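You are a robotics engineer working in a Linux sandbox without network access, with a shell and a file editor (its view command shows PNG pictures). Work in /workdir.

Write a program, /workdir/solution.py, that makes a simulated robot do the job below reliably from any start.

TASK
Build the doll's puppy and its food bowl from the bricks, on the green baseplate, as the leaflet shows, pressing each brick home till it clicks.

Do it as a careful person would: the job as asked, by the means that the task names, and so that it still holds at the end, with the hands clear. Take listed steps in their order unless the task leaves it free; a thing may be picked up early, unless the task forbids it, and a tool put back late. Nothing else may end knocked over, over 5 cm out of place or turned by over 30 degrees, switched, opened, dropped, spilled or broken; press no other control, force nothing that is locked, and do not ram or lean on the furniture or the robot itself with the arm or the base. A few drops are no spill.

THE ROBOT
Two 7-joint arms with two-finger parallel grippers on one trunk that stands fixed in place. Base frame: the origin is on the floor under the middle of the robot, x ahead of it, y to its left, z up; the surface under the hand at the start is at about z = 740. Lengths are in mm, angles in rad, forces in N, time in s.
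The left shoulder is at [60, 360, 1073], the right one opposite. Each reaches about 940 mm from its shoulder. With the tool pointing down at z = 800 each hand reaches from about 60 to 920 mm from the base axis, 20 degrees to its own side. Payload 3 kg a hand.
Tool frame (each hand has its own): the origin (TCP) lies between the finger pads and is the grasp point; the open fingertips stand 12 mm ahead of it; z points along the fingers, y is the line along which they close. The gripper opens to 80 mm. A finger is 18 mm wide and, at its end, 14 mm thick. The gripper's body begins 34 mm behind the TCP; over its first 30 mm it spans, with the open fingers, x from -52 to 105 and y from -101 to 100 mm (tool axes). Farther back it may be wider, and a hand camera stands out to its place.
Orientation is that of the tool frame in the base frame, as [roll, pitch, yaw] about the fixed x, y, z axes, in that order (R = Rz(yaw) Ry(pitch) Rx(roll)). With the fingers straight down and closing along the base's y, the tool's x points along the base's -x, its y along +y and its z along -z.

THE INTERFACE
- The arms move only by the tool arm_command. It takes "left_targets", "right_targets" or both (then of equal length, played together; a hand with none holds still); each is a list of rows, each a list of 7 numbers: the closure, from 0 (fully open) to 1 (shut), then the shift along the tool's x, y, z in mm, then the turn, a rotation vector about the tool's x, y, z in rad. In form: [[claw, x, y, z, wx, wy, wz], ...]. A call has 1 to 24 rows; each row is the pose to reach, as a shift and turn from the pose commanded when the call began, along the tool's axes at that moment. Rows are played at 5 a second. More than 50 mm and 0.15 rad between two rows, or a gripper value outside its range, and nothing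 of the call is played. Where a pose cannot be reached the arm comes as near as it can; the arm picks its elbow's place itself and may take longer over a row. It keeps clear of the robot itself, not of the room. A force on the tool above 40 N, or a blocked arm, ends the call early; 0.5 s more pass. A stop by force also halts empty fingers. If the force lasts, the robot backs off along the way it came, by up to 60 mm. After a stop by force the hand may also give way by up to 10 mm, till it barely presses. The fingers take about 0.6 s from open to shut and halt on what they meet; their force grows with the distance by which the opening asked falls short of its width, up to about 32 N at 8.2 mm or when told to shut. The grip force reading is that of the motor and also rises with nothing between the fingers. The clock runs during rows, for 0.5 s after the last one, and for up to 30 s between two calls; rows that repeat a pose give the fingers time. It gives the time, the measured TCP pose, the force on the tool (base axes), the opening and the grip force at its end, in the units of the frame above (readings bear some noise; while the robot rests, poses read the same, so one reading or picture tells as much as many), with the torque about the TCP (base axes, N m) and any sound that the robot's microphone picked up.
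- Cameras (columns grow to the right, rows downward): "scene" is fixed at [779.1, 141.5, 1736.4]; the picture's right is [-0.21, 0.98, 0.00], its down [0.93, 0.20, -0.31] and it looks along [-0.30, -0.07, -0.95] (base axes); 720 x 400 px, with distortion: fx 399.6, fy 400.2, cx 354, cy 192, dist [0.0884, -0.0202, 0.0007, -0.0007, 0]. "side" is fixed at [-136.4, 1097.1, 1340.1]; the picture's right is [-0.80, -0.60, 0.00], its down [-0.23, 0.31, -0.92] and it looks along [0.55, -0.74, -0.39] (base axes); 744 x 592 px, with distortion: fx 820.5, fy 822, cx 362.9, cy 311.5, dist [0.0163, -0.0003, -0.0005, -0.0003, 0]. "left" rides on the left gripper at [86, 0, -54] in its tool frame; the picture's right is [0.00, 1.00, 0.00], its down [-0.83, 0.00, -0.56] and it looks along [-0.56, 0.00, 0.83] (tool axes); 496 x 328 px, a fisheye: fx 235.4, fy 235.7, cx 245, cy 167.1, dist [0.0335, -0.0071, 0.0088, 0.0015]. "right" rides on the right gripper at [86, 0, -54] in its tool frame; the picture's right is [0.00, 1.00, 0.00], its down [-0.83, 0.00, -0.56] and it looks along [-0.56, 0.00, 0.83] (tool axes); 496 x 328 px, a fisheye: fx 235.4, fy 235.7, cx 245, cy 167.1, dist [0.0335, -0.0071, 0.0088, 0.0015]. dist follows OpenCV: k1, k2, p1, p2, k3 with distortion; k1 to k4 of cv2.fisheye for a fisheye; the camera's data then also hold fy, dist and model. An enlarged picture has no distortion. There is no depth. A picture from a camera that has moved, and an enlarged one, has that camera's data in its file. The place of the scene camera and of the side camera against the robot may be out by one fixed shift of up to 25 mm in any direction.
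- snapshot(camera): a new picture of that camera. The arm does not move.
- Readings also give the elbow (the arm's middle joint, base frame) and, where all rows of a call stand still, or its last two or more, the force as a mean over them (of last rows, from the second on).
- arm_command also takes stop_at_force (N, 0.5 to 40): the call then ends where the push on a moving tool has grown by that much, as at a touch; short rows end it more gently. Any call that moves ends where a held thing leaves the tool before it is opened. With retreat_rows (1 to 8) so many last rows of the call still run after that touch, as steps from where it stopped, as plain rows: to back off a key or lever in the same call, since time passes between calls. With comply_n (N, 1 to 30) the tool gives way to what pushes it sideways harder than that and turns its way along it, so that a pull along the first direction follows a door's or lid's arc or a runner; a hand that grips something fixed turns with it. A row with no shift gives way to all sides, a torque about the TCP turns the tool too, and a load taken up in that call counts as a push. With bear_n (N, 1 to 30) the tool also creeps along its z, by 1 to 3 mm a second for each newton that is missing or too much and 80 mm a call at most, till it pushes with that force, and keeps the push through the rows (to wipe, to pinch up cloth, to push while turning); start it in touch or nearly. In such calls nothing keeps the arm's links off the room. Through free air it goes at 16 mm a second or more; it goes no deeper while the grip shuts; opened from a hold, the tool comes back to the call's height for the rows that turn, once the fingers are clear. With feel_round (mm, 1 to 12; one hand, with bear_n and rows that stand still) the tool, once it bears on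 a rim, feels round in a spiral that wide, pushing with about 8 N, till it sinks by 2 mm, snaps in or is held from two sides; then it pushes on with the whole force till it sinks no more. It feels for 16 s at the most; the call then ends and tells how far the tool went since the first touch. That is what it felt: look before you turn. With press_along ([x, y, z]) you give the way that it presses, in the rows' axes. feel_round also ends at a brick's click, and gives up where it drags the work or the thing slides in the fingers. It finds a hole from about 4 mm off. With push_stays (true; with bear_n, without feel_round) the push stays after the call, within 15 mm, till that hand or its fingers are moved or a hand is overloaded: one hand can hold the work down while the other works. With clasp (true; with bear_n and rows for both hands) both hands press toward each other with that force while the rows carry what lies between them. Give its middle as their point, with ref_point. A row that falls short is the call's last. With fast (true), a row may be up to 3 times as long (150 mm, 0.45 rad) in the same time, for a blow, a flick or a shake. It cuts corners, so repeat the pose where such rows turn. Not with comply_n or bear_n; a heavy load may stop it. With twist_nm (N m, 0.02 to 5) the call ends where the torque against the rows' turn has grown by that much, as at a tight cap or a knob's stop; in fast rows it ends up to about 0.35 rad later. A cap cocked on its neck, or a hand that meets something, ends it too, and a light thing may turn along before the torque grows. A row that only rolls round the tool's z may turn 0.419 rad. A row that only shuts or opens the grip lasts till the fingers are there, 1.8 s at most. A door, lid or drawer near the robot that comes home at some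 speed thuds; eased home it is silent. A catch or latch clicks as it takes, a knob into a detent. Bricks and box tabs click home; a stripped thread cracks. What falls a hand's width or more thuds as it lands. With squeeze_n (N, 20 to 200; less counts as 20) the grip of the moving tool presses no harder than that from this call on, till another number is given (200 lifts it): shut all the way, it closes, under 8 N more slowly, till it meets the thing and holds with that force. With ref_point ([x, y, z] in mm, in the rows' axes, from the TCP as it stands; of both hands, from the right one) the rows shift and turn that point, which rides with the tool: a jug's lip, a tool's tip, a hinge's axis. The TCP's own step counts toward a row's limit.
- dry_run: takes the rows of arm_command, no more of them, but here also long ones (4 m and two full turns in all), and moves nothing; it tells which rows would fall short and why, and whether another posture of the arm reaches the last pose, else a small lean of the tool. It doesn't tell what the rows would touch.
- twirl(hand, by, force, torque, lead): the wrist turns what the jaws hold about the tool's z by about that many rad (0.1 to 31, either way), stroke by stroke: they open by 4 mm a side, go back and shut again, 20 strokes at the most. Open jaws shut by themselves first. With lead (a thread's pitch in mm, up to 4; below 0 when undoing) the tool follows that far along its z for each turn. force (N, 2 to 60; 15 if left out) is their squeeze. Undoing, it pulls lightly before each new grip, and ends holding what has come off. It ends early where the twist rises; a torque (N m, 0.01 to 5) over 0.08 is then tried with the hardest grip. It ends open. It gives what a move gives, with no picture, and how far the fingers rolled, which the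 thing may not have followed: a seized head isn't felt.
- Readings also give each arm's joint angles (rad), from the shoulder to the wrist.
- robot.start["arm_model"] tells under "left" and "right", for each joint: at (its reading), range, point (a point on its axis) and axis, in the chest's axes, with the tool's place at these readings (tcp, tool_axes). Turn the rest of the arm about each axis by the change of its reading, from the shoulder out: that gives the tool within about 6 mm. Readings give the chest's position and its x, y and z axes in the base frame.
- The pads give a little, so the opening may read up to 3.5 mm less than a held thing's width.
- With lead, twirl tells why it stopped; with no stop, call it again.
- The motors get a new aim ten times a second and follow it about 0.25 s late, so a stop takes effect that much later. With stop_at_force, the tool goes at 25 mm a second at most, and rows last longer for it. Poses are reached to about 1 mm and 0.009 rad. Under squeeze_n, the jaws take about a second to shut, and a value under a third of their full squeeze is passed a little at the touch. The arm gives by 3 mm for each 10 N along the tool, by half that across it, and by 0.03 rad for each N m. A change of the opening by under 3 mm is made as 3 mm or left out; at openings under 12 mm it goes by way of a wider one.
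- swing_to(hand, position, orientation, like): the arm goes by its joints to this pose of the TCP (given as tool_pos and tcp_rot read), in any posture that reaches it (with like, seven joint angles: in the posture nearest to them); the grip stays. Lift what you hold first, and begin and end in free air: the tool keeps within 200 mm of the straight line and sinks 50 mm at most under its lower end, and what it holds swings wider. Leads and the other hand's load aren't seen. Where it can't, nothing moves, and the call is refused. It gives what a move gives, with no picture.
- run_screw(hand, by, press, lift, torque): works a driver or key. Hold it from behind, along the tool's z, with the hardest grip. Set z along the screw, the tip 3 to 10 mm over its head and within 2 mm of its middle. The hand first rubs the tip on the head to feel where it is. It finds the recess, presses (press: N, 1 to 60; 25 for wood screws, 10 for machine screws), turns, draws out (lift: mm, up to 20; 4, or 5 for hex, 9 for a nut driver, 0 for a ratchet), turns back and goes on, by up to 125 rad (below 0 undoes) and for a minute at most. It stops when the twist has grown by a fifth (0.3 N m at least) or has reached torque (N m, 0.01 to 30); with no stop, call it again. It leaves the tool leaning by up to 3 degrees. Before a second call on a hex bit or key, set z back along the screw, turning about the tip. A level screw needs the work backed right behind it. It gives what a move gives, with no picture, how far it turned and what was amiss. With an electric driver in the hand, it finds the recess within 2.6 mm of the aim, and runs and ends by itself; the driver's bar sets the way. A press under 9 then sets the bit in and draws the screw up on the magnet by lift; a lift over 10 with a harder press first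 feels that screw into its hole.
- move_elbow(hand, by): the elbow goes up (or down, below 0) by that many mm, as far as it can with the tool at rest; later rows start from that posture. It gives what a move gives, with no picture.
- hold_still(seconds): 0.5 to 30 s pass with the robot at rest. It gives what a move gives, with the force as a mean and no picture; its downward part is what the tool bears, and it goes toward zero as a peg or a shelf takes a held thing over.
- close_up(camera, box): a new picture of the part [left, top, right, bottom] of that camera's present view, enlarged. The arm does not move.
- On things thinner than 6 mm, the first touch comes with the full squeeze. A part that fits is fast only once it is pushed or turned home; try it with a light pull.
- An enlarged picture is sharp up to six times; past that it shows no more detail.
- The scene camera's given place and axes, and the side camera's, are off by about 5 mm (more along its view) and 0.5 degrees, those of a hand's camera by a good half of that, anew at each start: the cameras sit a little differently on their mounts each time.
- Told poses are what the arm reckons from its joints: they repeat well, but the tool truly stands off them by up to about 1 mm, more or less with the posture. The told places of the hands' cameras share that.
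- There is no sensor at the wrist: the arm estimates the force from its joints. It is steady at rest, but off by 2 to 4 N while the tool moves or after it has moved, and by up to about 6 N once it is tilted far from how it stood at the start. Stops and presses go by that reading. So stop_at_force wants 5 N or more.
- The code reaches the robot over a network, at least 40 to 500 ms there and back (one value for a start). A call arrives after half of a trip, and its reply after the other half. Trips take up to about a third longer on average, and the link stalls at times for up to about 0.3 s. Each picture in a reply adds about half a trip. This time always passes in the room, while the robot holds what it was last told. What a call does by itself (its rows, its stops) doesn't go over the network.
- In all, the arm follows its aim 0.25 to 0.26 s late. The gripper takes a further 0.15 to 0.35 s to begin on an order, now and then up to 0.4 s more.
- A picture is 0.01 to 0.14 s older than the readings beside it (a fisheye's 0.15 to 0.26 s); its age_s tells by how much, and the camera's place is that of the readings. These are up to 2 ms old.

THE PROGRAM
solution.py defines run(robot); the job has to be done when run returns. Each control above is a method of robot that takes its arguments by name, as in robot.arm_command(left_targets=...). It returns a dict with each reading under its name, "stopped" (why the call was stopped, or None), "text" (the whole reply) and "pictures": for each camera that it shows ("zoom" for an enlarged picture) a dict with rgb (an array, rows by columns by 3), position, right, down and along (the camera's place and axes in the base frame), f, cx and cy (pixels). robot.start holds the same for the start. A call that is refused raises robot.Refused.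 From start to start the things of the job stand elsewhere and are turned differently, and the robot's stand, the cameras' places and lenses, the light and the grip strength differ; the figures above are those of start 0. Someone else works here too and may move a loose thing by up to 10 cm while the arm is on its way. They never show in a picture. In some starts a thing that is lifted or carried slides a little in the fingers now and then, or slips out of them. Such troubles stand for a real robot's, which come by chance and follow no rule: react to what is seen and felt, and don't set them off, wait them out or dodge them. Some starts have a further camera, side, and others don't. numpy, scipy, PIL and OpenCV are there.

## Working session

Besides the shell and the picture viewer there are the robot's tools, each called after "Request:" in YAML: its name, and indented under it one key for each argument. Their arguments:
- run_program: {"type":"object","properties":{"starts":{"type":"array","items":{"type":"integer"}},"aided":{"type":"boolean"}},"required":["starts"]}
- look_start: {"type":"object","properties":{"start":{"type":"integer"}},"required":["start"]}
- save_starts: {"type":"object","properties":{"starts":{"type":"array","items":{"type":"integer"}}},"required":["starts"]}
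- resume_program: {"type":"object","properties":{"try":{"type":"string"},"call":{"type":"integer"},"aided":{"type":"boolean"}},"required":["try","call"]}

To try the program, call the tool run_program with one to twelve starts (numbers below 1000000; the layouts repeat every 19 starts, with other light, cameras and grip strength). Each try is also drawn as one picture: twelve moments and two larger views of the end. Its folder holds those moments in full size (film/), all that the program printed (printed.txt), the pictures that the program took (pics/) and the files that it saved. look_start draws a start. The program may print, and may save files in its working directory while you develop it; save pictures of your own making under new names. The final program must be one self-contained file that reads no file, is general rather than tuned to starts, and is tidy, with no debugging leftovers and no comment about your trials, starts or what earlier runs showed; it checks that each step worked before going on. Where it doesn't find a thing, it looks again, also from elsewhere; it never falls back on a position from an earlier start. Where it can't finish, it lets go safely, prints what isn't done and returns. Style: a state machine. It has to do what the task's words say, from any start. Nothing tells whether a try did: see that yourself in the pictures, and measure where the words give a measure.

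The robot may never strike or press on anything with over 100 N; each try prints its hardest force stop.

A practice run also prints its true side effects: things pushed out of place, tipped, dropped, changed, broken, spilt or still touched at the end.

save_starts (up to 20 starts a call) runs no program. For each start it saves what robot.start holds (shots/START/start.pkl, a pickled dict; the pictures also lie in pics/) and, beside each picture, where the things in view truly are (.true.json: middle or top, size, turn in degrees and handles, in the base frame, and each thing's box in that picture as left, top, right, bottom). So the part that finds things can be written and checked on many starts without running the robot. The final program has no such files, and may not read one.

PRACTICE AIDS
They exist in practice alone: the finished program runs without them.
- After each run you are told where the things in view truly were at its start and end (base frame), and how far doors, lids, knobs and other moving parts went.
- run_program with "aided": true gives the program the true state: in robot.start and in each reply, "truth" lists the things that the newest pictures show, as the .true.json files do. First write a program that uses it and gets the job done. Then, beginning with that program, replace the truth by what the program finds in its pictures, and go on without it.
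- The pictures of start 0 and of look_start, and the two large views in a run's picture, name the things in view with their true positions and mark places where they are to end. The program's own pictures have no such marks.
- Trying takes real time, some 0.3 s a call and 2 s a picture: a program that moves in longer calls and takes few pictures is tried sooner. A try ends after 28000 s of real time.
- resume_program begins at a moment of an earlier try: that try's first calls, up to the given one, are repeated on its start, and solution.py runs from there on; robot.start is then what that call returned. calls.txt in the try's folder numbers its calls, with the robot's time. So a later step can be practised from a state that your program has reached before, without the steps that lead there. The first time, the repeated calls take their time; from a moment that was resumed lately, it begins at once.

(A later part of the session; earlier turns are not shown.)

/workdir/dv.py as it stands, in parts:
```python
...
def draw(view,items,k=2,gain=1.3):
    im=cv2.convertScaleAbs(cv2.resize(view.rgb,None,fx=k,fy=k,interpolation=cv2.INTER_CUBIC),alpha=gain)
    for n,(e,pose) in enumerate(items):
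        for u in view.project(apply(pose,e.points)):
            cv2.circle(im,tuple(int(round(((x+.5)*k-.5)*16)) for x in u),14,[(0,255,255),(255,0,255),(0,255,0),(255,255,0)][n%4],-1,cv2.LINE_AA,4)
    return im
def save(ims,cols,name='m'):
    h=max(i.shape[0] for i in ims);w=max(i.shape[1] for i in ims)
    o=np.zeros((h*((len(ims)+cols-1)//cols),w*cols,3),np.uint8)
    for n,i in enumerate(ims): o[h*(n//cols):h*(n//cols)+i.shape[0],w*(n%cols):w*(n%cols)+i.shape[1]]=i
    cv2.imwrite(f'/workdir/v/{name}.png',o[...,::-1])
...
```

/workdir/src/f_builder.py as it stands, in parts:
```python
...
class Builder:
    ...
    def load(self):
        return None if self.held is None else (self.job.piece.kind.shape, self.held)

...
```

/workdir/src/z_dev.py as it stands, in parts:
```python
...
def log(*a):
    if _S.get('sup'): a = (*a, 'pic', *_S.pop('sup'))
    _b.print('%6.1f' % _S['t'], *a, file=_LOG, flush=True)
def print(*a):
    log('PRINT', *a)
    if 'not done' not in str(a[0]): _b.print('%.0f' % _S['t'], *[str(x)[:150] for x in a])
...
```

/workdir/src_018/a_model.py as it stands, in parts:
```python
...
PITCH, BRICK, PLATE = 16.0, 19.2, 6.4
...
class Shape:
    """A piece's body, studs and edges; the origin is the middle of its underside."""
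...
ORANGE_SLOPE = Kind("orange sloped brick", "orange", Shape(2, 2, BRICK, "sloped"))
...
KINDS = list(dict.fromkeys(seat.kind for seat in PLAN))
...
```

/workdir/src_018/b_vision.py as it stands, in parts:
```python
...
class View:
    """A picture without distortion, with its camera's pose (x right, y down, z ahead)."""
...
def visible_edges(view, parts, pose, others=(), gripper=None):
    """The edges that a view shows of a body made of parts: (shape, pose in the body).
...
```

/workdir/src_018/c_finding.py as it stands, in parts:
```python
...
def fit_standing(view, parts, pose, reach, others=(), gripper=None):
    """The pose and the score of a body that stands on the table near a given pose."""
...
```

```bash
cd /workdir; cat src/f_builder.py; cat ev.py mkres.py dv.py d12.py
```

```text
# ---------------------------------------------------------------- the state machine

SURVEY_HEIGHT = TABLE + 320
SURVEY_SHIFTS = [(0, 0), (50, -110), (-30, 110)]
CLEARLY = 0.42
HOVER, PERCHED = 5.3, 4.2
MOST_ATTEMPTS = 8
MOST_TROUBLES = 40


class State(Enum):
    CALIBRATE = auto()
    SURVEY = auto()
    CHOOSE = auto()
    FETCH = auto()
    SET_DOWN = auto()
    APPROACH = auto()
    ALIGN = auto()
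    PRESS = auto()
    VERIFY = auto()
    RECOVER = auto()
    FINISH = auto()
    DONE = auto()


class Builder:
    """Each state is a method of the same name that does one step and returns the next state."""

    def __init__(self, robot):
        self.robot = robot
        self.hands = [Hand(robot, "left"), Hand(robot, "right")]
        self.table = Table(self.hands)
        self.job = None
        self.taken = self.held = self.target = None
        self.surveys = self.troubles = self.attempts = 0
        self.skew = 0.0

    def run(self, state=State.CALIBRATE):
        while state is not State.DONE:
            try:
                state = getattr(self, state.name.lower())()
            except (Trouble, self.robot.Refused) as trouble:
                print(f"{state.name.lower()}: {trouble}")
                self.troubles += 1
                state = State.DONE if state is State.FINISH else (
                    State.FINISH if self.troubles > MOST_TROUBLES else State.RECOVER)

    # ------------------------------------------------------------ moving and looking

    @property
    def load(self):
        return None if self.held is None else (self.job.piece.kind.shape, self.held)

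    def park(self, hand):
        if np.linalg.norm(offset(hand.pose, hand.rest)[:3]) > 20:
            hand.move(*self.table.way(hand, hand.rest))

    def travel(self, hand, target):
        for other in self.hands:
            if other is not hand:
                self.park(other)
        hand.move(*self.table.way(hand, target, self.load))

    def scan(self, hand, station, low, high):
        """Looks down on a rectangle of the table from above a station (x, y)."""
        self.travel(hand, shift(*station, SURVEY_HEIGHT) @ FINGERS_DOWN)
        plan = hand.photograph_table(np.array(low, float), np.array(high, float))
        labels = colour_labels(plan.rgb)
        if self.load and hand is self.job.hand:
            labels[cv2.dilate(silhouettes(plan, [(self.load[0], hand.pose @ self.held)]), disc(30)) > 0] = UNSEEN
        return plan, labels

    def rescan(self, hand, pose):
        """Looks afresh at everything round a place."""
        centre = pose[:2, 3]
        station = centre + [-90, 0] + SURVEY_SHIFTS[self.troubles % len(SURVEY_SHIFTS)]
        while hand.slack(shift(*station, SURVEY_HEIGHT) @ FINGERS_DOWN) < 25:
            station += 0.15 * ([480, 200 * hand.sign] - station)
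        self.table.take_stock([self.scan(hand, station, centre - 210, centre + 210)])

    def neighbours(self, piece):
        return [other.body for other in self.table.loose
                if other is not piece and apart(other.pose, piece.pose) < 110] + self.table.bodies()

    def look_at_piece(self, hand, piece):
        """A picture of the place where a piece is expected, and what stands there most likely."""
        view = hand.photograph(apply(piece.pose, piece.kind.shape.hull), 14.0)
        fits = [fit_piece(view, kind, piece.pose @ turn(z=angle), 7.0, self.neighbours(piece), hand.gripper)
                for kind in KINDS if kind.colour == piece.kind.colour
                for angle in np.arange(0, kind.shape.period - 0.1, QUARTER)]
        return view, max(fits, key=lambda fit: fit.score + 0.05 * (fit.kind is piece.kind))

    def look_at_baseplate(self, hand):
        """Corrects the baseplate's pose; tells whether it is still about where it was."""
        table = self.table
        view = hand.photograph(np.vstack([apply(at, shape.hull) for shape, at in table.bodies()]), 10.0)
        others = [(self.load[0], hand.pose @ self.held)] if self.load else []
        pose, score = fit_standing(view, table.parts(), table.base, 7.0, others, hand.gripper)
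        if score > 0.33:
            table.base = levelled(pose, TABLE)
        return score > 0.33

    def see_load(self, view):
        """Measures the held piece in the tool frame, from how it was taken unless it has slid since."""
        hand = self.job.hand
        parts = [(self.job.piece.kind.shape, self.taken)]

        def fit(pose, spread):
            edges = visible_edges(view, parts, pose, gripper=hand.gripper)
            pose = refine_pose([(view, edges)], pose, pose, spread)
            return edges, pose, balanced_support(view, edges, pose)

        edges, pose, score = fit(hand.pose, [0.2, 0.5, 0.2, 0.008, 0.012, 0.008])
        self.held = inverse(hand.pose) @ pose @ self.taken
        shifted = np.hypot(*offset(hand.pose, pose)[[0, 2]]) > 0.8
        if shifted or score < 0.6:
            start = search_pose(view, edges, hand.pose, [6, 0, 13, 0, 0.25, 0])
            _, pose, better = fit(start, [1, 0.5, 1, 0.008, 0.03, 0.008])
            if better > score + (-0.02 if shifted else 0.1):
                self.taken = self.held = inverse(hand.pose) @ pose @ self.taken
                score = better
        if score < 0.3:
            raise Trouble(f"the {self.job.piece.kind.name} is not in the fingers as it should be")

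    def see_seat(self, hand, view, seat, pose, others):
        """The pose of a seat, from the edges of the pieces round it."""
        parts = [(shape, inverse(seat.pose) @ at) for shape, at in self.table.parts()]
        edges = visible_edges(view, parts, pose, others, hand.gripper)
        start = search_pose(view, edges, pose, [3.0, 3.0, 0, 0, 0, 0], 0.5)
        upright = levelled(pose, TABLE + seat.pose[2, 3])
        pose = refine_pose([(view, edges)], start, upright, [2, 2, 0.6, 0.004, 0.004, 0.02])
        if balanced_support(view, edges, pose) < 0.25:
            raise Trouble("the puppy is not where it was")
        return pose

    def sight(self):
        """Measures the held piece and its seat in one picture."""
        hand, seat = self.job.hand, self.job.seat
        places = hand.pose @ self.held, self.target, raised(self.target, -BRICK)
        view = hand.photograph(np.vstack([apply(place, seat.kind.shape.hull) for place in places]), 12.0)
        self.see_load(view)
        self.target = self.see_seat(hand, view, seat, self.target, [(seat.kind.shape, hand.pose @ self.held)])

    def misfit(self):
        """The held piece's shift and turn from its seat."""
        return offset(self.target, self.job.hand.pose @ self.held)

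    def gap(self):
        """The held piece's height over its seat if it is in line with it, however far off the camera it is."""
        hand, error = self.job.hand, self.misfit()
        ray = offset(self.target, hand.pose @ hand.mount)[:3] - [0, 0, self.job.seat.kind.shape.height]
        return error[2] - ray[2] * (error[:2] @ ray[:2]) / (ray[:2] @ ray[:2])

    def over_seat(self, gap, stand_off=0.0):
        """The tool pose that holds the piece over its seat, standing off from pieces beside it."""
        aside = stand_off * self.table.open_side(self.job.seat)
        return self.target @ shift(*aside, gap) @ inverse(self.held)

    # ------------------------------------------------------------ the states

    def calibrate(self):
        for hand in self.hands:
            for x in (None, 520, 400):
                if x is not None:
                    hand.move(shift(x, hand.pose[1, 3], SURVEY_HEIGHT) @ FINGERS_DOWN)
                if hand.calibrate():
                    break
            else:
                print(f"the {hand.side} camera could not be checked against its fingers")
        return State.SURVEY

    def survey(self):
        dx, dy = SURVEY_SHIFTS[self.surveys % len(SURVEY_SHIFTS)]
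        self.surveys += 1
        scans = []
        for hand in self.hands:
            ys = sorted([-130 * hand.sign, 660 * hand.sign])
            for x, xs in ((440, (290, 760)), (690, (560, 1050))):
                station = x + dx, (260 + dy) * hand.sign
                scans.append(self.scan(hand, station, *zip(xs, ys)))
        self.table.take_stock(scans)
        if self.table.missing() and self.surveys < len(SURVEY_SHIFTS):
            return State.SURVEY
        if self.table.base is None:
            print("the green baseplate was not found")
            return State.FINISH
        self.table.take_surroundings(scans)
        return State.CHOOSE

    def choose(self):
        if not self.table.open_seats:
            return State.FINISH
        self.job = self.table.next_job()
        if self.job is not None:
            return State.FETCH
        if self.surveys < 2 * len(SURVEY_SHIFTS):
            return State.SURVEY
        print(f"no {self.table.open_seats[0].kind.name} can be found and taken")
        return State.FINISH

    def fetch(self):
        job, hand, table = self.job, self.job.hand, self.table
        piece, expected = job.piece, job.piece.kind
        hand.opening = job.opening
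        table.tried.append(job.source @ job.grip.hold)
        self.travel(hand, drawn_back(table.tried[-1]))
        far, seen = self.look_at_piece(hand, piece)
        if seen.score < CLEARLY:
            table.loose.remove(piece)
            raise Trouble(f"the {expected.name} is not where it was")
        piece.kind, piece.pose, piece.score = seen.kind, seen.pose, seen.score
        source = seen.pose_like(job.source)
        tool = source @ job.grip.hold
        if (seen.kind is not expected or abs(wrap(heading(source) - heading(job.source))) > 0.2
                or clearance(tool, job.opening, table.obstacles(piece)) < 0):
            return State.CHOOSE
        parts = [(expected.shape, np.eye(4))]
        sightings = [(far, visible_edges(far, parts, source, self.neighbours(piece), hand.gripper))]
        hand.move(drawn_back(tool, 24))
        hand.touch_down(tool)
        near = hand.photograph(apply(source, expected.shape.hull), 10.0)
        sightings.append((near, visible_edges(near, parts, source, self.neighbours(piece), hand.gripper)))
        source = refine_pose(sightings, source, source, [2, 2, 1, 0.004, 0.004, 0.05])
        if balanced_support(*sightings[-1], source) < 0.3:
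            raise Trouble(f"the {expected.name} is not between the fingers")
        hand.set_opening(0)
        if not -3.6 < hand.width - job.grip.width < 1.5:
            raise Trouble(f"the fingers did not close on the {expected.name}")
        table.loose.remove(piece)
        table.tried.pop()
        unsquared = offset(hand.pose, source @ job.grip.hold)
        self.taken = self.held = moved(np.eye(4), unsquared * [1, 0, 1, 0, 1, 0]) @ inverse(job.grip.hold)
        self.attempts, self.skew = 0, 0.0
        return State.APPROACH if job.seat else State.SET_DOWN

    def set_down(self):
        job, hand, shape = self.job, self.job.hand, self.job.piece.kind.shape
        if job.spot is None:
            job.spot = next(self.table.set_downs(job), job.source)
        self.travel(hand, raised(job.spot, 32) @ job.grip.hold)
        self.see_load(hand.photograph(apply(hand.pose @ self.held, shape.hull), 14.0))
        tool = job.spot @ job.grip.hold
        lowest = apply(tool @ self.held, shape.hull)[:, 2].min()
        hand.touch_down(raised(tool, max(0.0, TABLE + 0.4 - lowest)))
        hand.set_opening(job.opening)
        job.piece.pose = levelled(hand.pose @ self.held, TABLE)
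        self.held = None
        self.table.loose.append(job.piece)
        hand.move(drawn_back(hand.pose))
        return State.CHOOSE

    def approach(self):
        job, hand, table = self.job, self.job.hand, self.table
        top = max(at[2, 3] + shape.top for shape, at in table.parts())
        gap = max(30.0, top + 14 - job.seat.pose[2, 3])
        self.target = table.base @ job.seat.pose
        if hand.slack(self.over_seat(0)) < 2:
            return State.SET_DOWN
        self.travel(hand, self.over_seat(gap))
        if not self.look_at_baseplate(hand):
            raise Trouble("the baseplate is not where it was")
        self.target = table.base @ job.seat.pose
        self.sight()
        if room_at_seat(self.over_seat(0), job.grip, table.obstacles()) < -0.5:
            return State.SET_DOWN
        return State.ALIGN

    def align(self):
        hand, seat = self.job.hand, self.job.seat
        self.attempts += 1
        if self.attempts > MOST_ATTEMPTS:
            raise Trouble(f"the {seat.kind.name} does not go in")
        for gap, stand_off in ((BRICK + 6, 2.0), (10.0, 1.6), (HOVER, 1.2)):
            if self.misfit()[2] > gap + 3:
                hand.move(self.over_seat(gap, stand_off), stride=8, stop_at_force=8)
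                self.sight()
        for tolerance in np.arange(0.25, 0.6, 0.04):
            wanted = self.over_seat(HOVER, 0.3) @ shift(x=self.skew)
            error = offset(wanted @ self.held, hand.pose @ self.held)
            if np.hypot(*error[:2]) + 0.7 * abs(error[5]) * max(seat.kind.shape.half) < tolerance:
                break
            hand.nudge(wanted)
        if self.table.open_side(seat).any():
            hand.sink(0.0, (self.over_seat(0, -0.5) - self.over_seat(0, 0.3))[:2, 3])
        return State.PRESS

    def press(self):
        hand, seat = self.job.hand, self.job.seat
        stroke, strokes, hardest = (1.5, 7, 9.5) if seat.overhanging else (4.0, 7, 27.0)
        hover, idle = hand.aim, hand.push
        hand.heard.clear()
        hand.sink(self.misfit()[2] - 3.0)
        self.sight()
        touch = self.gap()
        for _ in range(strokes):
            gap, force = self.gap(), hand.push - idle
            perched = gap > max(3.0, touch - 0.3)
            if force > min(hardest, 14 if perched else hardest) or hand.heard["pop"]:
                break
            if gap < (1.5 if hand.heard["click"] else -1.5):
                break
            hand.bear_down(stroke)
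        hand.bear_down(min(0.0, hand.aim[2, 3] - hand.pose[2, 3] + 1.5))
        self.sight()
        if self.gap() < 2.2:
            return State.VERIFY
        if perched:
            self.skew = np.clip(1.5 * (self.misfit()[2] - PERCHED), -1, 1) + (0, 0, 0.5, -0.5)[self.attempts % 4]
        hand.sink(hand.aim[2, 3] - hover[2, 3])
        self.sight()
        return State.ALIGN

    def verify(self):
        job, hand, table = self.job, self.job.hand, self.table
        shape = job.seat.kind.shape
        hand.set_opening(job.grip.width + RELEASE)
        self.held = None
        hand.move(raised(hand.pose, 34), stride=12)
        view = hand.photograph(np.vstack([apply(raised(self.target, up), shape.hull) for up in (0, -BRICK)]), 14.0)
        seat = self.see_seat(hand, view, job.seat, self.target, [(shape, self.target)])
        edges = visible_edges(view, [(shape, np.eye(4))], seat, table.bodies(), hand.gripper)
        pose = refine_pose([(view, edges)], seat, seat, [1, 1, 1, 0.01, 0.01, 0.02], 1.5)
        if balanced_support(view, edges, pose) < 0.3 or np.linalg.norm(offset(seat, pose)[:3]) > 1.5:
            raise Trouble(f"the {job.seat.kind.name} does not sit on its seat")
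        table.built.append(job.seat)
        self.surveys = 0
        table.base = levelled(seat @ inverse(job.seat.pose), TABLE)
        return State.CHOOSE

    def recover(self):
        if self.job is None:
            return State.SURVEY
        job, hand = self.job, self.job.hand
        hand.note(self.robot.hold_still(seconds=0.5))
        hand.aim = hand.pose
        holding = self.held is not None and hand.width > job.grip.width - 9
        if not holding:
            self.held = None
            hand.set_opening(max(job.opening, hand.width + RELEASE))
        hand.move(raised(hand.pose, 35))
        self.rescan(hand, hand.pose)
        if not holding:
            return State.SURVEY if self.table.missing() else State.CHOOSE
        return State.APPROACH if job.seat and self.attempts < 3 else State.SET_DOWN

    def finish(self):
        for hand in self.hands:
            self.park(hand)
        for seat in self.table.open_seats:
            print(f"not done: step {seat.step}, {seat.kind.name}")
        return State.DONE


def run(robot):
    Builder(robot).run()
import sys,re,numpy as np
# touch statistics: one line per attempt
def vec(l): return np.array(re.findall(r'-?\d+\.?\d*',l[l.index('[')+1:l.index(']')]),float)
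for run in sys.argv[1:]:
    L=open(f'runs/{run}/log.txt').read().split('\n');out=None
    for l in L:
        if 'ALIGNED' in l:
            if out: print(out)
            e=vec(l);out='%2s (%5.2f %5.2f %4.1f y%3.0f)'%(l.split('ALIGNED')[1].split()[0],*e[:3],e[5])
        elif out and 'SUNK' in l:
            e=vec(l);out+=' %.1f@%.0f%s'%(e[2],float(l.split(' F ')[1].split()[0]),'*'*int(l.split('clicks ')[1].split()[0]))
        elif out and 'sight err' in l:
            e=vec(l);out+='=[%.1f %.1f %.1f]'%(*e[:3],)
        elif 'PRINT' in l and 'not done' not in l: print(out or '',l[:150]);out=None
        elif out and ('CHOOSE' in l or 'RECOVER' in l or ' ALIGN ' in l): print(out);out=None
import sys,glob,pickle,zlib,base64,pickletools
# mkres.py RUN CALL [STATE] [extra code] -> xr.py
d=glob.glob('runs/'+sys.argv[1]+'*')[0];S,B=pickle.load(open(d+'/states.pkl','rb'));c=int(sys.argv[2])
k=[k for k in S if k[0]==c and (len(sys.argv)<4 or sys.argv[3] in ('',k[1]))][0]
ids={a for op,a,p in pickletools.genops(S[k]) if isinstance(a,int)}
big={i:(v*0 if v.dtype=='uint8' else v) for i,v in B.items() if i in ids}
open('xr.py','w').write('DEV.update(troubles=4,resume=%r)\n%s\n'%(base64.b64encode(zlib.compress(pickle.dumps((c,k[1],S[k],big)))).decode(),sys.argv[4] if len(sys.argv)>4 else ''))
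print(k)
import pickle,time,sys,glob
exec(''.join(open(f).read() for f in sorted(glob.glob('/workdir/src/[a-y]_*.py'))))
np.set_printoptions(precision=2,suppress=True,linewidth=200)
def campose(p):
    T=np.eye(4);M=np.stack([p['right'],p['down'],p['along']],1);U,_,V=np.linalg.svd(M);T[:3,:3]=U@V;T[:3,3]=p['position'];return T
def mkview(p,corr=np.eye(4)): return View(p['rgb'],campose(p)@corr,p['f'],(p['cx'],p['cy']))
def tool(r):
    T=np.eye(4);T[:3,:3]=r['R'];T[:3,3]=r['p'];return T
def draw(view,items,k=2,gain=1.3):
    im=cv2.convertScaleAbs(cv2.resize(view.rgb,None,fx=k,fy=k,interpolation=cv2.INTER_CUBIC),alpha=gain)
    for n,(e,pose) in enumerate(items):
        for u in view.project(apply(pose,e.points)):
            cv2.circle(im,tuple(int(round(((x+.5)*k-.5)*16)) for x in u),14,[(0,255,255),(255,0,255),(0,255,0),(255,255,0)][n%4],-1,cv2.LINE_AA,4)
    return im
def save(ims,cols,name='m'):
    h=max(i.shape[0] for i in ims);w=max(i.shape[1] for i in ims)
    o=np.zeros((h*((len(ims)+cols-1)//cols),w*cols,3),np.uint8)
    for n,i in enumerate(ims): o[h*(n//cols):h*(n//cols)+i.shape[0],w*(n%cols):w*(n%cols)+i.shape[1]]=i
    cv2.imwrite(f'/workdir/v/{name}.png',o[...,::-1])
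LC=np.array([(200,170,120),(255,255,255),(255,120,0),(255,230,0),(110,50,10),(220,0,0),(255,100,200),(0,0,255),(0,160,0),(30,30,30),(90,0,90)],np.uint8)
def annotate(pv,found,labels=None):
    im=cv2.convertScaleAbs(pv.rgb,alpha=1.2) if labels is None else LC[labels]
    im=np.ascontiguousarray(im)
    for p in found:
        o=outline(pv,*p.body);cv2.polylines(im,[o],True,(0,255,255),1)
        cv2.putText(im,'%s %.2f'%(p.kind.name,p.score),(int(o[:,0].min())-20,int(o[:,1].min())-3),0,.42,(0,0,160),1,cv2.LINE_AA)
    return im
from dv import *
class FakeHand(Hand):
    def __init__(s,side):
        s.side=side;s.sign=1 if side=='left' else -1;s.shoulder=np.array([60,360.*s.sign,1073]);s.rest=shift(380,500*s.sign,1060)@FINGERS_DOWN;s.pose=s.rest;s.opening=s.width=80
def simulate(scans,verbose=True):
    T=Table([FakeHand('left'),FakeHand('right')]);T.take_stock(scans);T.take_surroundings(scans)
    print('missing',[k.name for k in T.missing()],len(T.loose),'leaflet',len(T.leaflets),'clutter',len(T.clutter),T.base[:2,3])
    ims=[]
    for p,l in scans:
        im=annotate(p,T.loose)
        for P,c in((T.leaflets,(255,0,0)),(T.clutter,(0,0,255))):
            for u in p.project(P[P[:,2]<741]).astype(int): cv2.circle(im,tuple(int(x) for x in u),3,c,-1)
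        ims.append(cv2.resize(im,None,fx=.55,fy=.55,interpolation=cv2.INTER_AREA))
    save(ims,2)
    out=[]
    while T.open_seats:
        t=time.time();j=T.next_job()
        if j is None: print('STUCK',T.open_seats[0].kind.name);break
        h=j.hand;tool=j.source@j.grip.hold;h.opening=h.width=j.opening
        w1=T.way(h,drawn_back(tool));h.pose=tool;h.opening=0;h.width=j.grip.width;T.loose.remove(j.piece)
        end=(T.base@j.seat.pose if j.seat else j.spot)@j.grip.hold
        w2=T.way(h,raised(end,45),(j.piece.kind.shape,inverse(j.grip.hold)));h.pose=raised(end,34)
        if j.seat: T.built.append(j.seat)
        else: j.piece.pose=j.spot;T.loose.append(j.piece)
        out.append('%s%s:c%.0f/g%.0f%s'%(h.side[0],PLAN.index(j.seat) if j.seat else ' RELAY '+j.piece.kind.name,j.cost,j.grip.cost,' %.1fs'%(time.time()-t) if time.time()-t>1.5 else ''))
    print(' '.join(out))
if __name__=='__main__':
  P=pickle.load(open('/tmp/plans.pkl','rb'))
  for s in map(int,sys.argv[1:]):
    sc=[View(*o[3:7]) for o in P if o[0]==s];simulate([(v,colour_labels(v.rgb)) for v in sc])
```

```bash
cd /workdir; cat > st1.py <<'E'
import sys,re,glob,collections,numpy as np
# click force brackets per seat
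B=collections.defaultdict(list);R=collections.Counter();N=collections.Counter()
for f in [f for a in sys.argv[1:] for f in glob.glob(f'runs/{a}_*/log.txt')]:
    seat=None
    for l in open(f):
        if 'ALIGNED' in l: seat=int(l.split('ALIGNED')[1].split()[0]);last=0;done=False;N[seat]+=1;idle=None
        elif 'SUNK' in l and seat is not None and not done:
            F=float(l.split(' F ')[1].split()[0]);c=int(l.split('clicks ')[1].split()[0])
            if c: B[seat].append((last,F));done=True
            last=max(last,F)
for s in sorted(B):
    b=np.array(B[s]);print(s,'attempts',N[s],'clicked',len(b),'before: med %.0f max %.0f'%(np.median(b[:,0]),b[:,0].max()),' at: min %.0f med %.0f max %.0f'%(b[:,1].min(),np.median(b[:,1]),b[:,1].max()))
E
python3 st1.py 018 019; cat runs/021*/log.txt | head -20; cat x3.py
```

```text
0 attempts 18 clicked 16 before: med 10 max 12  at: min 9 med 12 max 19
1 attempts 16 clicked 16 before: med 8 max 10  at: min 8 med 11 max 17
2 attempts 19 clicked 16 before: med 9 max 18  at: min 8 med 11 max 24
3 attempts 19 clicked 16 before: med 8 max 26  at: min 1 med 11 max 21
4 attempts 17 clicked 16 before: med 8 max 12  at: min 8 med 10 max 17
5 attempts 18 clicked 16 before: med 9 max 13  at: min 7 med 13 max 15
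6 attempts 17 clicked 16 before: med 18 max 21  at: min 18 med 21 max 29
7 attempts 18 clicked 16 before: med 17 max 22  at: min 16 med 19 max 29
8 attempts 16 clicked 16 before: med 8 max 9  at: min 8 med 10 max 12
9 attempts 18 clicked 16 before: med 9 max 14  at: min 9 med 12 max 17
10 attempts 18 clicked 16 before: med 10 max 14  at: min 8 med 13 max 17
11 attempts 16 clicked 15 before: med 8 max 11  at: min 8 med 11 max 18
12 attempts 20 clicked 15 before: med 9 max 10  at: min 6 med 12 max 14
13 attempts 14 clicked 14 before: med 9 max 12  at: min 7 med 11 max 17
14 attempts 15 clicked 14 before: med 6 max 8  at: min 4 med 6 max 11
15 attempts 16 clicked 14 before: med 9 max 11  at: min 9 med 11 max 18
16 attempts 15 clicked 14 before: med 5 max 8  at: min 2 med 6 max 9
17 attempts 14 clicked 14 before: med 5 max 6  at: min 3 med 6 max 8
18 attempts 16 clicked 12 before: med 18 max 24  at: min 15 med 20 max 30
19 attempts 16 clicked 13 before: med 9 max 10  at: min 7 med 11 max 16
   0.0 CALIBRATE (real 0 call 0)
   3.9    cmd l 16  [380.3, 500.3, 1059.6] F [1.5, 0.2, 1.0] w 79.9 j -0.1 -0.6 -0.3
   8.4    cmd l 19  [543.6, 472.4, 829.5] F [0.5, 3.2, 0.5] w 79.9 j 0.2 0.3 -0.4
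  12.3    cmd l 16  [600.3, -0.2, 900.1] F [-1.3, 1.7, -1.4] w 79.9 j 0.6 0.5 0.0
  17.6    cmd l 23  [486.7, 384.4, 829.3] F [1.3, 1.1, -0.7] w 79.9 j 0.5 0.2 -0.5
  22.5    cmd l 21  [599.6, -0.5, 900.2] F [1.5, 3.4, -0.4] w 79.9 j 1.0 0.6 -0.5
  28.3    cmd l 19  [377.8, 499.8, 1058.7] F [-0.8, 0.5, 0.8] w 79.9 j 0.2 -0.7 -0.6
  32.8    cmd l 19  [422.6, 171.1, 829.1] F [0.6, 2.0, -0.4] w 79.9 j 1.2 0.2 -0.6
  35.1    cmd l 8  [599.7, -0.1, 900.9] F [-0.8, 2.7, -0.9] w 79.9 j 1.1 0.6 -0.6
  40.2    cmd l 16  [380.7, 499.9, 1058.5] F [-0.5, 2.4, -1.9] w 79.9 j 0.3 -0.8 -0.6
  44.5    cmd l 17  [619.9, 103.4, 830.2] F [0.0, 4.4, -0.3] w 79.9 j 0.8 0.6 -0.4
  50.0    cmd l 24  [602.6, 12.1, 892.1] F [-0.4, 0.4, -0.3] w 79.9 j 0.4 0.5 0.2
  51.5    cmd l 4  [600.3, 0.4, 899.8] F [-0.5, 1.7, 0.4] w 79.9 j 0.4 0.5 0.2
  57.0    cmd l 24  [667.9, 269.2, 845.4] F [-0.3, 0.0, 0.2] w 79.9 j 0.5 0.5 -0.3
  59.4    cmd l 8  [687.8, 348.7, 829.9] F [-1.6, 1.9, 0.9] w 79.9 j 0.5 0.7 -0.5
  63.3    cmd l 16  [599.1, 0.5, 899.7] F [-0.7, 1.6, -0.9] w 79.9 j 0.8 0.5 -0.2
  67.2    cmd l 16  [380.9, 500.1, 1059.6] F [-0.4, 1.6, 1.3] w 79.9 j 0.1 -0.7 -0.5
  69.3    cmd l 7  [432.1, 483.3, 830.1] F [-1.1, 2.1, 0.3] w 79.9 j 0.3 0.1 -0.6
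  74.6    cmd l 23  [600.4, -0.3, 899.2] F [0.8, 2.4, -0.2] w 79.9 j 0.6 0.5 0.0
  79.9    cmd l 23  [379.8, 500.2, 1060.8] F [0.3, 1.1, 1.1] w 79.9 j -0.1 -0.6 -0.3
def _exp(b):
    rng=np.random.default_rng(1)
    for h in b.hands:
        J=lambda: np.array(_S['last'][h.side+'_joint angles'])
        def go(p,tag,fix=False):
            try: h.move(p)
            except Trouble as t: tag+='!'
            j=J(); az=h.azimuth(h.pose[:3,3]); o='%s r%.0f az%.1f (%.1f %.1f %.1f)'%(tag,np.linalg.norm(h.pose[:2,3]-h.shoulder[:2]),az,j[0],j[1],j[2])
            if fix and abs(j[2])>0.3:
                t=_S['t'];p0=h.pose
                try:
                    r=b.robot.move_elbow(hand=h.side,by=200);h.note(r);h.aim=h.pose;j=J()
                    o+=' ->(%.1f %.1f %.1f) %.1fs d%.1f %s'%(*j[:3],_S['t']-t,np.linalg.norm(offset(p0,h.pose)[:3]),r['stopped'] or '')
                except b.robot.Refused as e: o+=' refused '+str(e)[:80]
            return o
        _b.print(h.side,go(h.rest,'rest',1))
        for i in range(9):
            while True:
                p=level(rng.uniform(380,700),h.sign*rng.uniform(-50,500),830,rng.uniform(-3,3))@FINGERS_DOWN
                q=level(600,0,900,rng.uniform(-3,3))@FINGERS_DOWN
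                if h.slack(p)>10 and h.slack(q)>10: break
            _b.print(go(p,'pick'),'|',go(q,'seat',1),'|',go(h.rest,'rest') if i%3 else '')
        go(h.rest,'rest'); j=J()
        t=_S['t']
        r=b.robot.swing_to(hand=h.side,position=[float(x) for x in h.rest[:3,3]],orientation=[float(x) for x in Rotation.from_matrix(h.rest[:3,:3]).as_euler('xyz')],like=[-0.41,-0.63,0,2.69,0,1.09,-0.41])
        h.note(r);h.aim=h.pose;_b.print('swing',j,J(),_S['t']-t,h.pose[:3,3],r['stopped'])
    return State.DONE
Builder.calibrate=_exp
```

```bash
cd /workdir; python3 ev.py 019_start2 | cut -c1-220; grep -n "not in the fingers" runs/01[89]*/log.txt | cut -c1-150; cat show.py
```

```text
 0 ( 0.26  0.12  5.7 y  1) 3.2@3=[0.0 0.0 3.4] 3.0@8 0.3@10* 0.3@5*=[0.0 0.1 0.1]
 1 ( 0.26 -0.18  5.4 y  0) 3.8@3=[0.3 0.0 3.6] 3.0@10 -0.0@9* -0.0@3*=[0.3 0.0 0.2]
 2 ( 0.21 -0.02  5.6 y  3) 3.7@1=[0.1 -0.1 3.7] 3.4@8 0.8@11 0.3@17* 0.1@5*=[0.0 -0.0 0.1]
 3 ( 0.35  0.37  4.5 y  1) 3.9@2=[0.1 0.2 3.9] 2.9@7 0.7@9 -0.3@14* -0.3@4*=[-0.5 -0.0 -0.2]
 4 ( 0.27 -0.02  5.8 y -0) 3.9@3=[0.0 -0.0 3.5] 3.1@9 0.1@12* 0.1@4*=[0.1 0.0 0.3]
 5 ( 0.24 -0.15  5.6 y  3) 4.0@3=[0.3 0.1 3.5] 2.8@9 0.1@13* 0.1@4*=[0.2 0.1 0.3]
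  272.9 PRINT fetch: the white 2x6 plate is not where it was
 6 ( 0.10  0.17  5.3 y -0) 3.6@3=[0.4 0.1 3.8] 3.4@10 3.2@14 0.3@18* 0.3@5*=[0.3 0.1 0.2]
 7 ( 0.09 -0.47  5.2 y -4) 3.8@2=[-0.3 -0.1 3.7] 3.2@8 2.6@14 2.4@19 -0.3@21* -0.5@3*=[-0.4 0.1 -0.1]
 8 ( 0.44 -0.53  5.9 y  1) 3.4@2=[-0.0 0.1 3.5] 3.1@7 0.2@10* 0.2@5*=[-0.1 0.1 0.2]
 9 (-0.29  0.05  5.0 y -5) 3.3@1=[-0.3 0.0 3.4] 3.1@7 0.9@10 -0.0@17* -0.0@5*=[-0.3 0.0 0.0]
10 ( 0.27  0.21  5.5 y  2) 3.5@-0=[0.1 -0.0 3.7] 3.2@4 2.4@10 -0.2@13* -0.1@5*=[0.1 0.1 -0.1]
11 (-0.51 -0.14  5.1 y -2) 3.8@1=[0.4 -0.0 3.7] 2.9@7 0.3@9 -0.1@16* -0.1@3*=[0.3 -0.0 0.1]
12 (-0.07 -0.25  5.3 y  1) 4.5@3=[-0.2 -0.4 4.8] 4.8@10 4.7@16 4.8@3=[-0.5 -0.4 4.7] 4.8@0=[-0.6 0.2 4.8]
12 ( 0.95 -0.31  5.3 y  2) 4.0@1=[0.8 0.1 4.0] 3.7@6 0.8@10* 0.8@4*=[1.0 0.0 0.7]
13 ( 0.12 -0.15  5.4 y -3) 3.7@2=[0.3 0.0 3.6] 3.1@8 0.1@10* 0.1@5*=[-0.1 -0.2 0.1]
14 ( 1.06  0.24  5.4 y  0) 3.2@2=[-0.4 -0.1 3.1] 3.1@4 2.5@6 0.8@4 0.0@4* 0.0@4*=[-5.5 0.1 -3.6]
15 ( 0.29  0.18  6.0 y -0) 3.5@2=[0.2 -0.1 3.3] 2.9@8 -0.0@12* -0.0@4*=[0.1 -0.1 -0.0]
16 (-0.87  0.31  4.9 y  4) 3.2@2=[0.4 -0.1 3.4] 3.2@4 2.6@7 0.2@4 -0.2@6* -0.2@6*=[0.6 -0.0 0.1]
17 (-0.28 -0.09  5.5 y -2) 3.3@1=[0.1 0.1 3.6] 3.2@3 2.9@5 1.2@6 0.8@6 -0.3@8* -0.2@6*=[0.0 -0.0 -0.0]
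18 (-0.39  0.20  5.5 y  0) 3.5@1=[0.1 0.0 3.5] 3.1@8 2.9@14 2.5@19 -0.4@24 -0.9@30 -0.8@6=[-0.3 0.1 -0.1]
19 ( 0.05  0.27  5.3 y  2) 4.0@0=[0.6 -0.0 4.0] 3.5@6 0.7@9 0.7@16* 0.7@4**=[0.4 -0.1 0.4]
import pickle,sys,glob,cv2,numpy as np
d=glob.glob('/workdir/runs/'+sys.argv[1]+'*')[0]
R=pickle.load(open(d+'/rec.pkl','rb'))['rec']
ims=[]
k=float(sys.argv[2])
for a in sys.argv[3:]:
    raw=a.endswith('r');r=R[int(a.rstrip('r'))];im=cv2.imdecode(r['jpg'],1)
    im=cv2.convertScaleAbs(cv2.resize(im,None,fx=k,fy=k,interpolation=cv2.INTER_CUBIC),alpha=1.2)
    fits=r['fits'] if r['state']!='fetch' else sorted(r['fits'],key=lambda f:-f[0])[:1]
    for n,(s,px,p) in enumerate([] if raw else fits):
        for u in px.astype(float): cv2.circle(im,tuple(int(round(((x+.5)*k-.5)*16)) for x in u),12,[(0,255,255),(255,0,255),(0,255,0),(255,255,0)][n%4],-1,cv2.LINE_AA,4)
    cv2.putText(im,'%s %s '%(a,r['state'])+' '.join('%.2f'%f[0] for f in fits),(4,16),0,.55,(255,255,0),1,cv2.LINE_AA);ims.append(im)
cols=min(len(ims),int(2000//(496*k)))
h=max(i.shape[0] for i in ims);w=max(i.shape[1] for i in ims)
o=np.zeros((h*((len(ims)+cols-1)//cols),w*cols,3),np.uint8)
for n,i in enumerate(ims): o[h*(n//cols):h*(n//cols)+i.shape[0],w*(n%cols):w*(n%cols)+i.shape[1]]=i
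cv2.imwrite('/workdir/v/m.png',o[...,::-1])
```

```bash
cd /workdir; for f in runs/01[89]*/log.txt; do echo $f $(grep -o "heard.*" $f | grep -o click | wc -l) $(grep -o "heard.*" $f | grep -o pop | wc -l) $(grep -o "heard.*" $f | grep -o thud | wc -l) $(grep -c VERIFY $f); done; cat runs/01[89]*/log.txt | grep -o "heard.*" | sed 's/[0-9.]\+/N/g' | sort | uniq -c; grep -n -B6 -A3 "heard.*pop" runs/019_start10/log.txt | cut -c1-200
```

```text
runs/018_start0/log.txt 20 0 1 20
runs/018_start1/log.txt 20 0 0 20
runs/018_start3/log.txt 20 0 0 20
runs/018_start4/log.txt 20 0 0 20
runs/019_start10/log.txt 21 1 0 20
runs/019_start11/log.txt 20 0 0 20
runs/019_start12/log.txt 11 0 0 11
runs/019_start13/log.txt 20 0 0 20
runs/019_start14/log.txt 20 0 0 20
runs/019_start15/log.txt 13 0 0 13
runs/019_start2/log.txt 20 0 0 20
runs/019_start5/log.txt 20 0 0 20
runs/019_start6/log.txt 20 0 0 20
runs/019_start7/log.txt 20 0 1 20
runs/019_start8/log.txt 20 0 1 20
runs/019_start9/log.txt 18 0 0 18
    303 heard: click
      1 heard: pop
      3 heard: thud stopped in row N (left hand): the held thing left the tool; the commanded pose is now the measured one
151- 187.7    cmd r 3 {'stop_at_force': 8} [520.2, -80.6, 793.4] F [0.7, -0.7, 0.1] w 30.8
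152- 187.7    sight err [ 0.19 -0.06  9.99 -5.53 -2.81  7.26] held [-0.05  0.11  1.54 -0.08  2.13  0.28] gap 9.8 seat [ 0.08 -0.15  0.85 -0.    5.3  -1.14] pic 110:0.70 110:0.79
153- 188.8    cmd r 2 {'stop_at_force': 8} [520.1, -80.4, 789.0] F [0.4, 0.1, 1.5] w 30.8
154- 188.8    sight err [ 0.03  0.08  5.37  1.38  3.61 -1.41] held [-0.04  0.13  1.53 -0.    1.08  0.32] gap 5.3 seat [ 0.19 -0.29  1.06 -0.21  4.69  0.6 ] pic 111:0.67 111:0.74
155- 188.8    ALIGNED 3 [ 0.03  0.08  5.37  1.38  3.61 -1.41]
156- 188.8 PRESS (real 386 call 186)
157: 190.1    cmd r 3  [520.5, -80.4, 787.9] F [-1.1, -0.6, 5.7] w 30.8 heard: pop
158- 190.1    SUNK 2.4 [ 0.46  0.14  4.27 -0.8   1.61 -2.41] clicks 0 F 5.7 gap 4.0 POP
159- 190.1    sight err [ 0.28  0.12  4.63 -0.38 -0.89 -1.71] held [-0.04  0.13  1.53  0.37  1.96 -0.08] gap 4.4 seat [ 0.   -0.31  0.71  0.59  3.07 -0.5 ] pic 112:0.70 112:0.74
160- 191.3    cmd r 2  [520.5, -80.4, 787.9] F [-0.9, -0.6, 5.5] w 30.8
```

```bash
cd /workdir; grep -n -B3 -A7 "heard.*thud" runs/01[89]*/log.txt | grep -v "RECOVER\|TAKEN" | cut -c6-190 | head -90
```

```text
018_start0/log.txt-689- 717.3    cmd l 1  [469.8, 479.2, 758.7] F [0.0, 2.8, 1.3] w 31.0
018_start0/log.txt-691- 717.3 APPROACH (real 934 call 534)
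018_start0/log.txt:692: 720.0    cmd l 24  [472.3, 422.5, 879.2] F [-1.4, 3.8, 0.4] w 0.0 heard: thud stopped in row 10 (left hand): the held thing left the tool; the commanded pose is 
018_start0/log.txt-693- 720.0 PRINT approach: the left hand was stopped in row 10 (left hand): the held thing left the tool; the commanded pose is now the measured one
018_start0/log.txt-695- 722.8    cmd l 1  [472.1, 422.6, 879.5] F [-1.3, 3.5, 0.4] w 46.5
018_start0/log.txt-696- 723.9    cmd l 2  [471.7, 421.9, 914.3] F [0.4, 3.3, -0.2] w 46.5
018_start0/log.txt-697- 727.4    cmd l 14  [431.6, 312.2, 1060.0] F [-0.7, 1.3, -2.0] w 46.5
018_start0/log.txt-698- 727.4    stock [514.4 -3.4 740.0 | -91.3] missing [] 3
018_start0/log.txt-699- 727.4 CHOOSE (real 949 call 543)

019_start7/log.txt-732- 706.4    cmd l 1  [536.8, 439.7, 758.4] F [-0.2, 0.4, 0.8] w 30.9
019_start7/log.txt-734- 706.4 APPROACH (real 1094 call 555)
019_start7/log.txt:735: 710.1    cmd l 24  [595.6, 311.8, 884.4] F [0.5, 0.7, 1.5] w 0.0 heard: thud stopped in row 16 (left hand): the held thing left the tool; the commanded pose is n
019_start7/log.txt-736- 710.1 PRINT approach: the left hand was stopped in row 16 (left hand): the held thing left the tool; the commanded pose is now the measured one
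019_start7/log.txt-738- 712.7    cmd l 1  [595.6, 311.8, 884.4] F [0.3, 0.5, 1.2] w 46.5
019_start7/log.txt-739- 713.8    cmd l 2  [595.4, 312.1, 918.9] F [-0.8, 1.4, 1.7] w 46.5
019_start7/log.txt-740- 717.1    cmd l 13  [555.7, 202.1, 1060.5] F [1.0, 1.0, 0.7] w 46.5
019_start7/log.txt-741- 717.1    stock [666.5 76.3 740.0 | 90.6] missing [] 3
019_start7/log.txt-742- 717.1 CHOOSE (real 1108 call 564)

019_start8/log.txt-880- 736.6    cmd l 1  [487.9, 275.7, 754.1] F [-0.2, -0.2, -2.2] w 30.7
019_start8/log.txt-882- 736.6 APPROACH (real 1182 call 675)
019_start8/log.txt:883: 738.6    cmd l 14  [561.1, 237.9, 873.5] F [0.1, -0.1, -2.3] w 0.0 heard: thud stopped in row 8 (left hand): the held thing left the tool; the commanded pose is 
019_start8/log.txt-884- 738.6 PRINT approach: the left hand was stopped in row 8 (left hand): the held thing left the tool; the commanded pose is now the measured one
019_start8/log.txt-886- 741.0    cmd l 1  [561.1, 237.9, 873.5] F [0.3, 0.8, -2.0] w 47.4
019_start8/log.txt-887- 741.9    cmd l 2  [561.3, 238.2, 908.6] F [0.7, 0.1, -2.1] w 47.4
019_start8/log.txt-888- 744.4    cmd l 10  [471.4, 238.0, 1059.9] F [1.1, -1.4, -3.7] w 47.4
019_start8/log.txt-889- 744.4    stock [699.9 174.3 740.0 | 173.8] missing [] 1
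019_start8/log.txt-890- 744.4 CHOOSE (real 1194 call 684)
```

```bash
cd /workdir; ls runs/019_start7 runs/019_start7/film | head -40; cat runs/019_start7/printed.txt; tail -5 runs/019_start7/calls.txt; grep -h "left the tool" runs/01[89]*/log.txt | grep cmd | cut -c1-110; du -sh runs
```

```text
runs/019_start7:
calls.txt
film
film.png
log.txt
pics
printed.txt
rec.pkl
solution.py
states.pkl
stock.txt

runs/019_start7/film:
00_0s.png
01_42s.png
02_65s.png
03_103s.png
04_151s.png
05_219s.png
06_271s.png
07_377s.png
08_519s.png
09_677s.png
10_753s.png
11_854s.png
710 approach: the left hand was stopped in row 16 (left hand): the held thing left the tool; the commanded pose is now the measured one
built 20 troubles 1 real 1324
657 845.5 s close_up
658 847.9 s arm_command
659 849.4 s arm_command
660 849.6 s close_up
661 854.0 s arm_command
 720.0    cmd l 24  [472.3, 422.5, 879.2] F [-1.4, 3.8, 0.4] w 0.0 heard: thud stopped in row 10 (left hand): 
 494.3    cmd l 24  [480.7, -19.2, 851.8] F [-0.2, 0.1, 0.8] w 0.0 stopped in row 21 (left hand): the held thi
 392.7    cmd l 24  [619.6, 192.3, 838.2] F [-0.7, -0.2, -0.1] w 0.0 stopped in row 21 (left hand): the held t
 285.1    cmd r 24  [639.1, -246.9, 807.2] F [-1.2, -0.2, 0.9] w 0.0 stopped in row 14 (right hand): the held 
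 437.9    cmd l 24  [659.6, 61.4, 843.6] F [0.9, 2.5, 0.4] w 0.0 stopped in row 3 (left hand): the held thing 
 710.1    cmd l 24  [595.6, 311.8, 884.4] F [0.5, 0.7, 1.5] w 0.0 heard: thud stopped in row 16 (left hand): t
 483.1    cmd l 24  [621.3, 47.6, 832.2] F [0.6, -0.2, -0.8] w 0.0 stopped in row 6 (left hand): the held thin
 738.6    cmd l 14  [561.1, 237.9, 873.5] F [0.1, -0.1, -2.3] w 0.0 heard: thud stopped in row 8 (left hand): 
2.2G	runs
```

```bash
cd /workdir; cat > d13.py <<'E'
from dv import *
import dv
out={}
for run in ['019_start12','019_start2','019_start5','018_start3','019_start7','019_start13']:
    R=pickle.load(open(f'runs/{run}/rec.pkl','rb'))['rec']
    for r in R:
        if r['state']=='fetch' and r['kind']==KINDS.index(ORANGE_SLOPE) and len(r['fits'])>3:
            v=View(cv2.imdecode(r['jpg'],1),r['pose'],r['f'],r['c'])
            s,_,p=max(r['fits'],key=lambda f:f[0])
            row=[]
            for lip in (3.2,4,4.4,4.8,5.2,5.6,6,6.4):
                dv.SLOPE_LIP=lip;sh=Shape(2,2,BRICK,'sloped')
                q,sc=fit_standing(v,[(sh,np.eye(4))],p,1.0,(),(r['tool'],r['w']))
                row.append(sc)
            print(run,r['n'],np.array(row))
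E
python3 d13.py
```

```text
019_start12 141 [0.73 0.76 0.76 0.77 0.79 0.8  0.82 0.84]
019_start12 147 [0.74 0.76 0.77 0.78 0.79 0.8  0.82 0.84]
019_start2 173 [0.74 0.75 0.76 0.77 0.78 0.7  0.8  0.82]
019_start5 151 [0.81 0.81 0.81 0.81 0.82 0.81 0.83 0.87]
018_start3 137 [0.73 0.73 0.73 0.73 0.73 0.73 0.74 0.75]
019_start7 144 [0.75 0.75 0.75 0.75 0.75 0.76 0.76 0.76]
019_start13 149 [0.82 0.74 0.72 0.71 0.72 0.73 0.74 0.77]
```

```bash
cd /workdir; sed -i 's/(3.2,4,4.4,4.8,5.2,5.6,6,6.4)/(5.6,6,6.4,6.8,7.2,7.6,8,9)/' d13.py; cat >> d13.py <<'E'
ims=[]
dv.SLOPE_LIP=6.4;sh=Shape(2,2,BRICK,'sloped')
for run,n in (('019_start12',141),('019_start5',151),('019_start13',149)):
    r=pickle.load(open(f'runs/{run}/rec.pkl','rb'))['rec'][n];v=View(cv2.imdecode(r['jpg'],1),r['pose'],r['f'],r['c'])
    s,_,p=max(r['fits'],key=lambda f:f[0]);q,sc=fit_standing(v,[(sh,np.eye(4))],p,1.0,(),(r['tool'],r['w']))
    ims.append(draw(v,[(visible_edges(v,[(sh,np.eye(4))],q),q)],1.2))
save(ims,3)
E
python3 d13.py
```

```text
019_start12 141 [0.8  0.82 0.84 0.85 0.86 0.84 0.83 0.79]
019_start12 147 [0.8  0.82 0.84 0.85 0.87 0.86 0.84 0.8 ]
019_start2 173 [0.7  0.8  0.82 0.84 0.85 0.84 0.81 0.8 ]
019_start5 151 [0.81 0.83 0.87 0.87 0.84 0.78 0.77 0.76]
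018_start3 137 [0.73 0.74 0.75 0.77 0.78 0.76 0.74 0.74]
019_start7 144 [0.76 0.76 0.76 0.8  0.82 0.81 0.77 0.74]
019_start13 149 [0.73 0.74 0.77 0.81 0.82 0.79 0.73 0.7 ]
```

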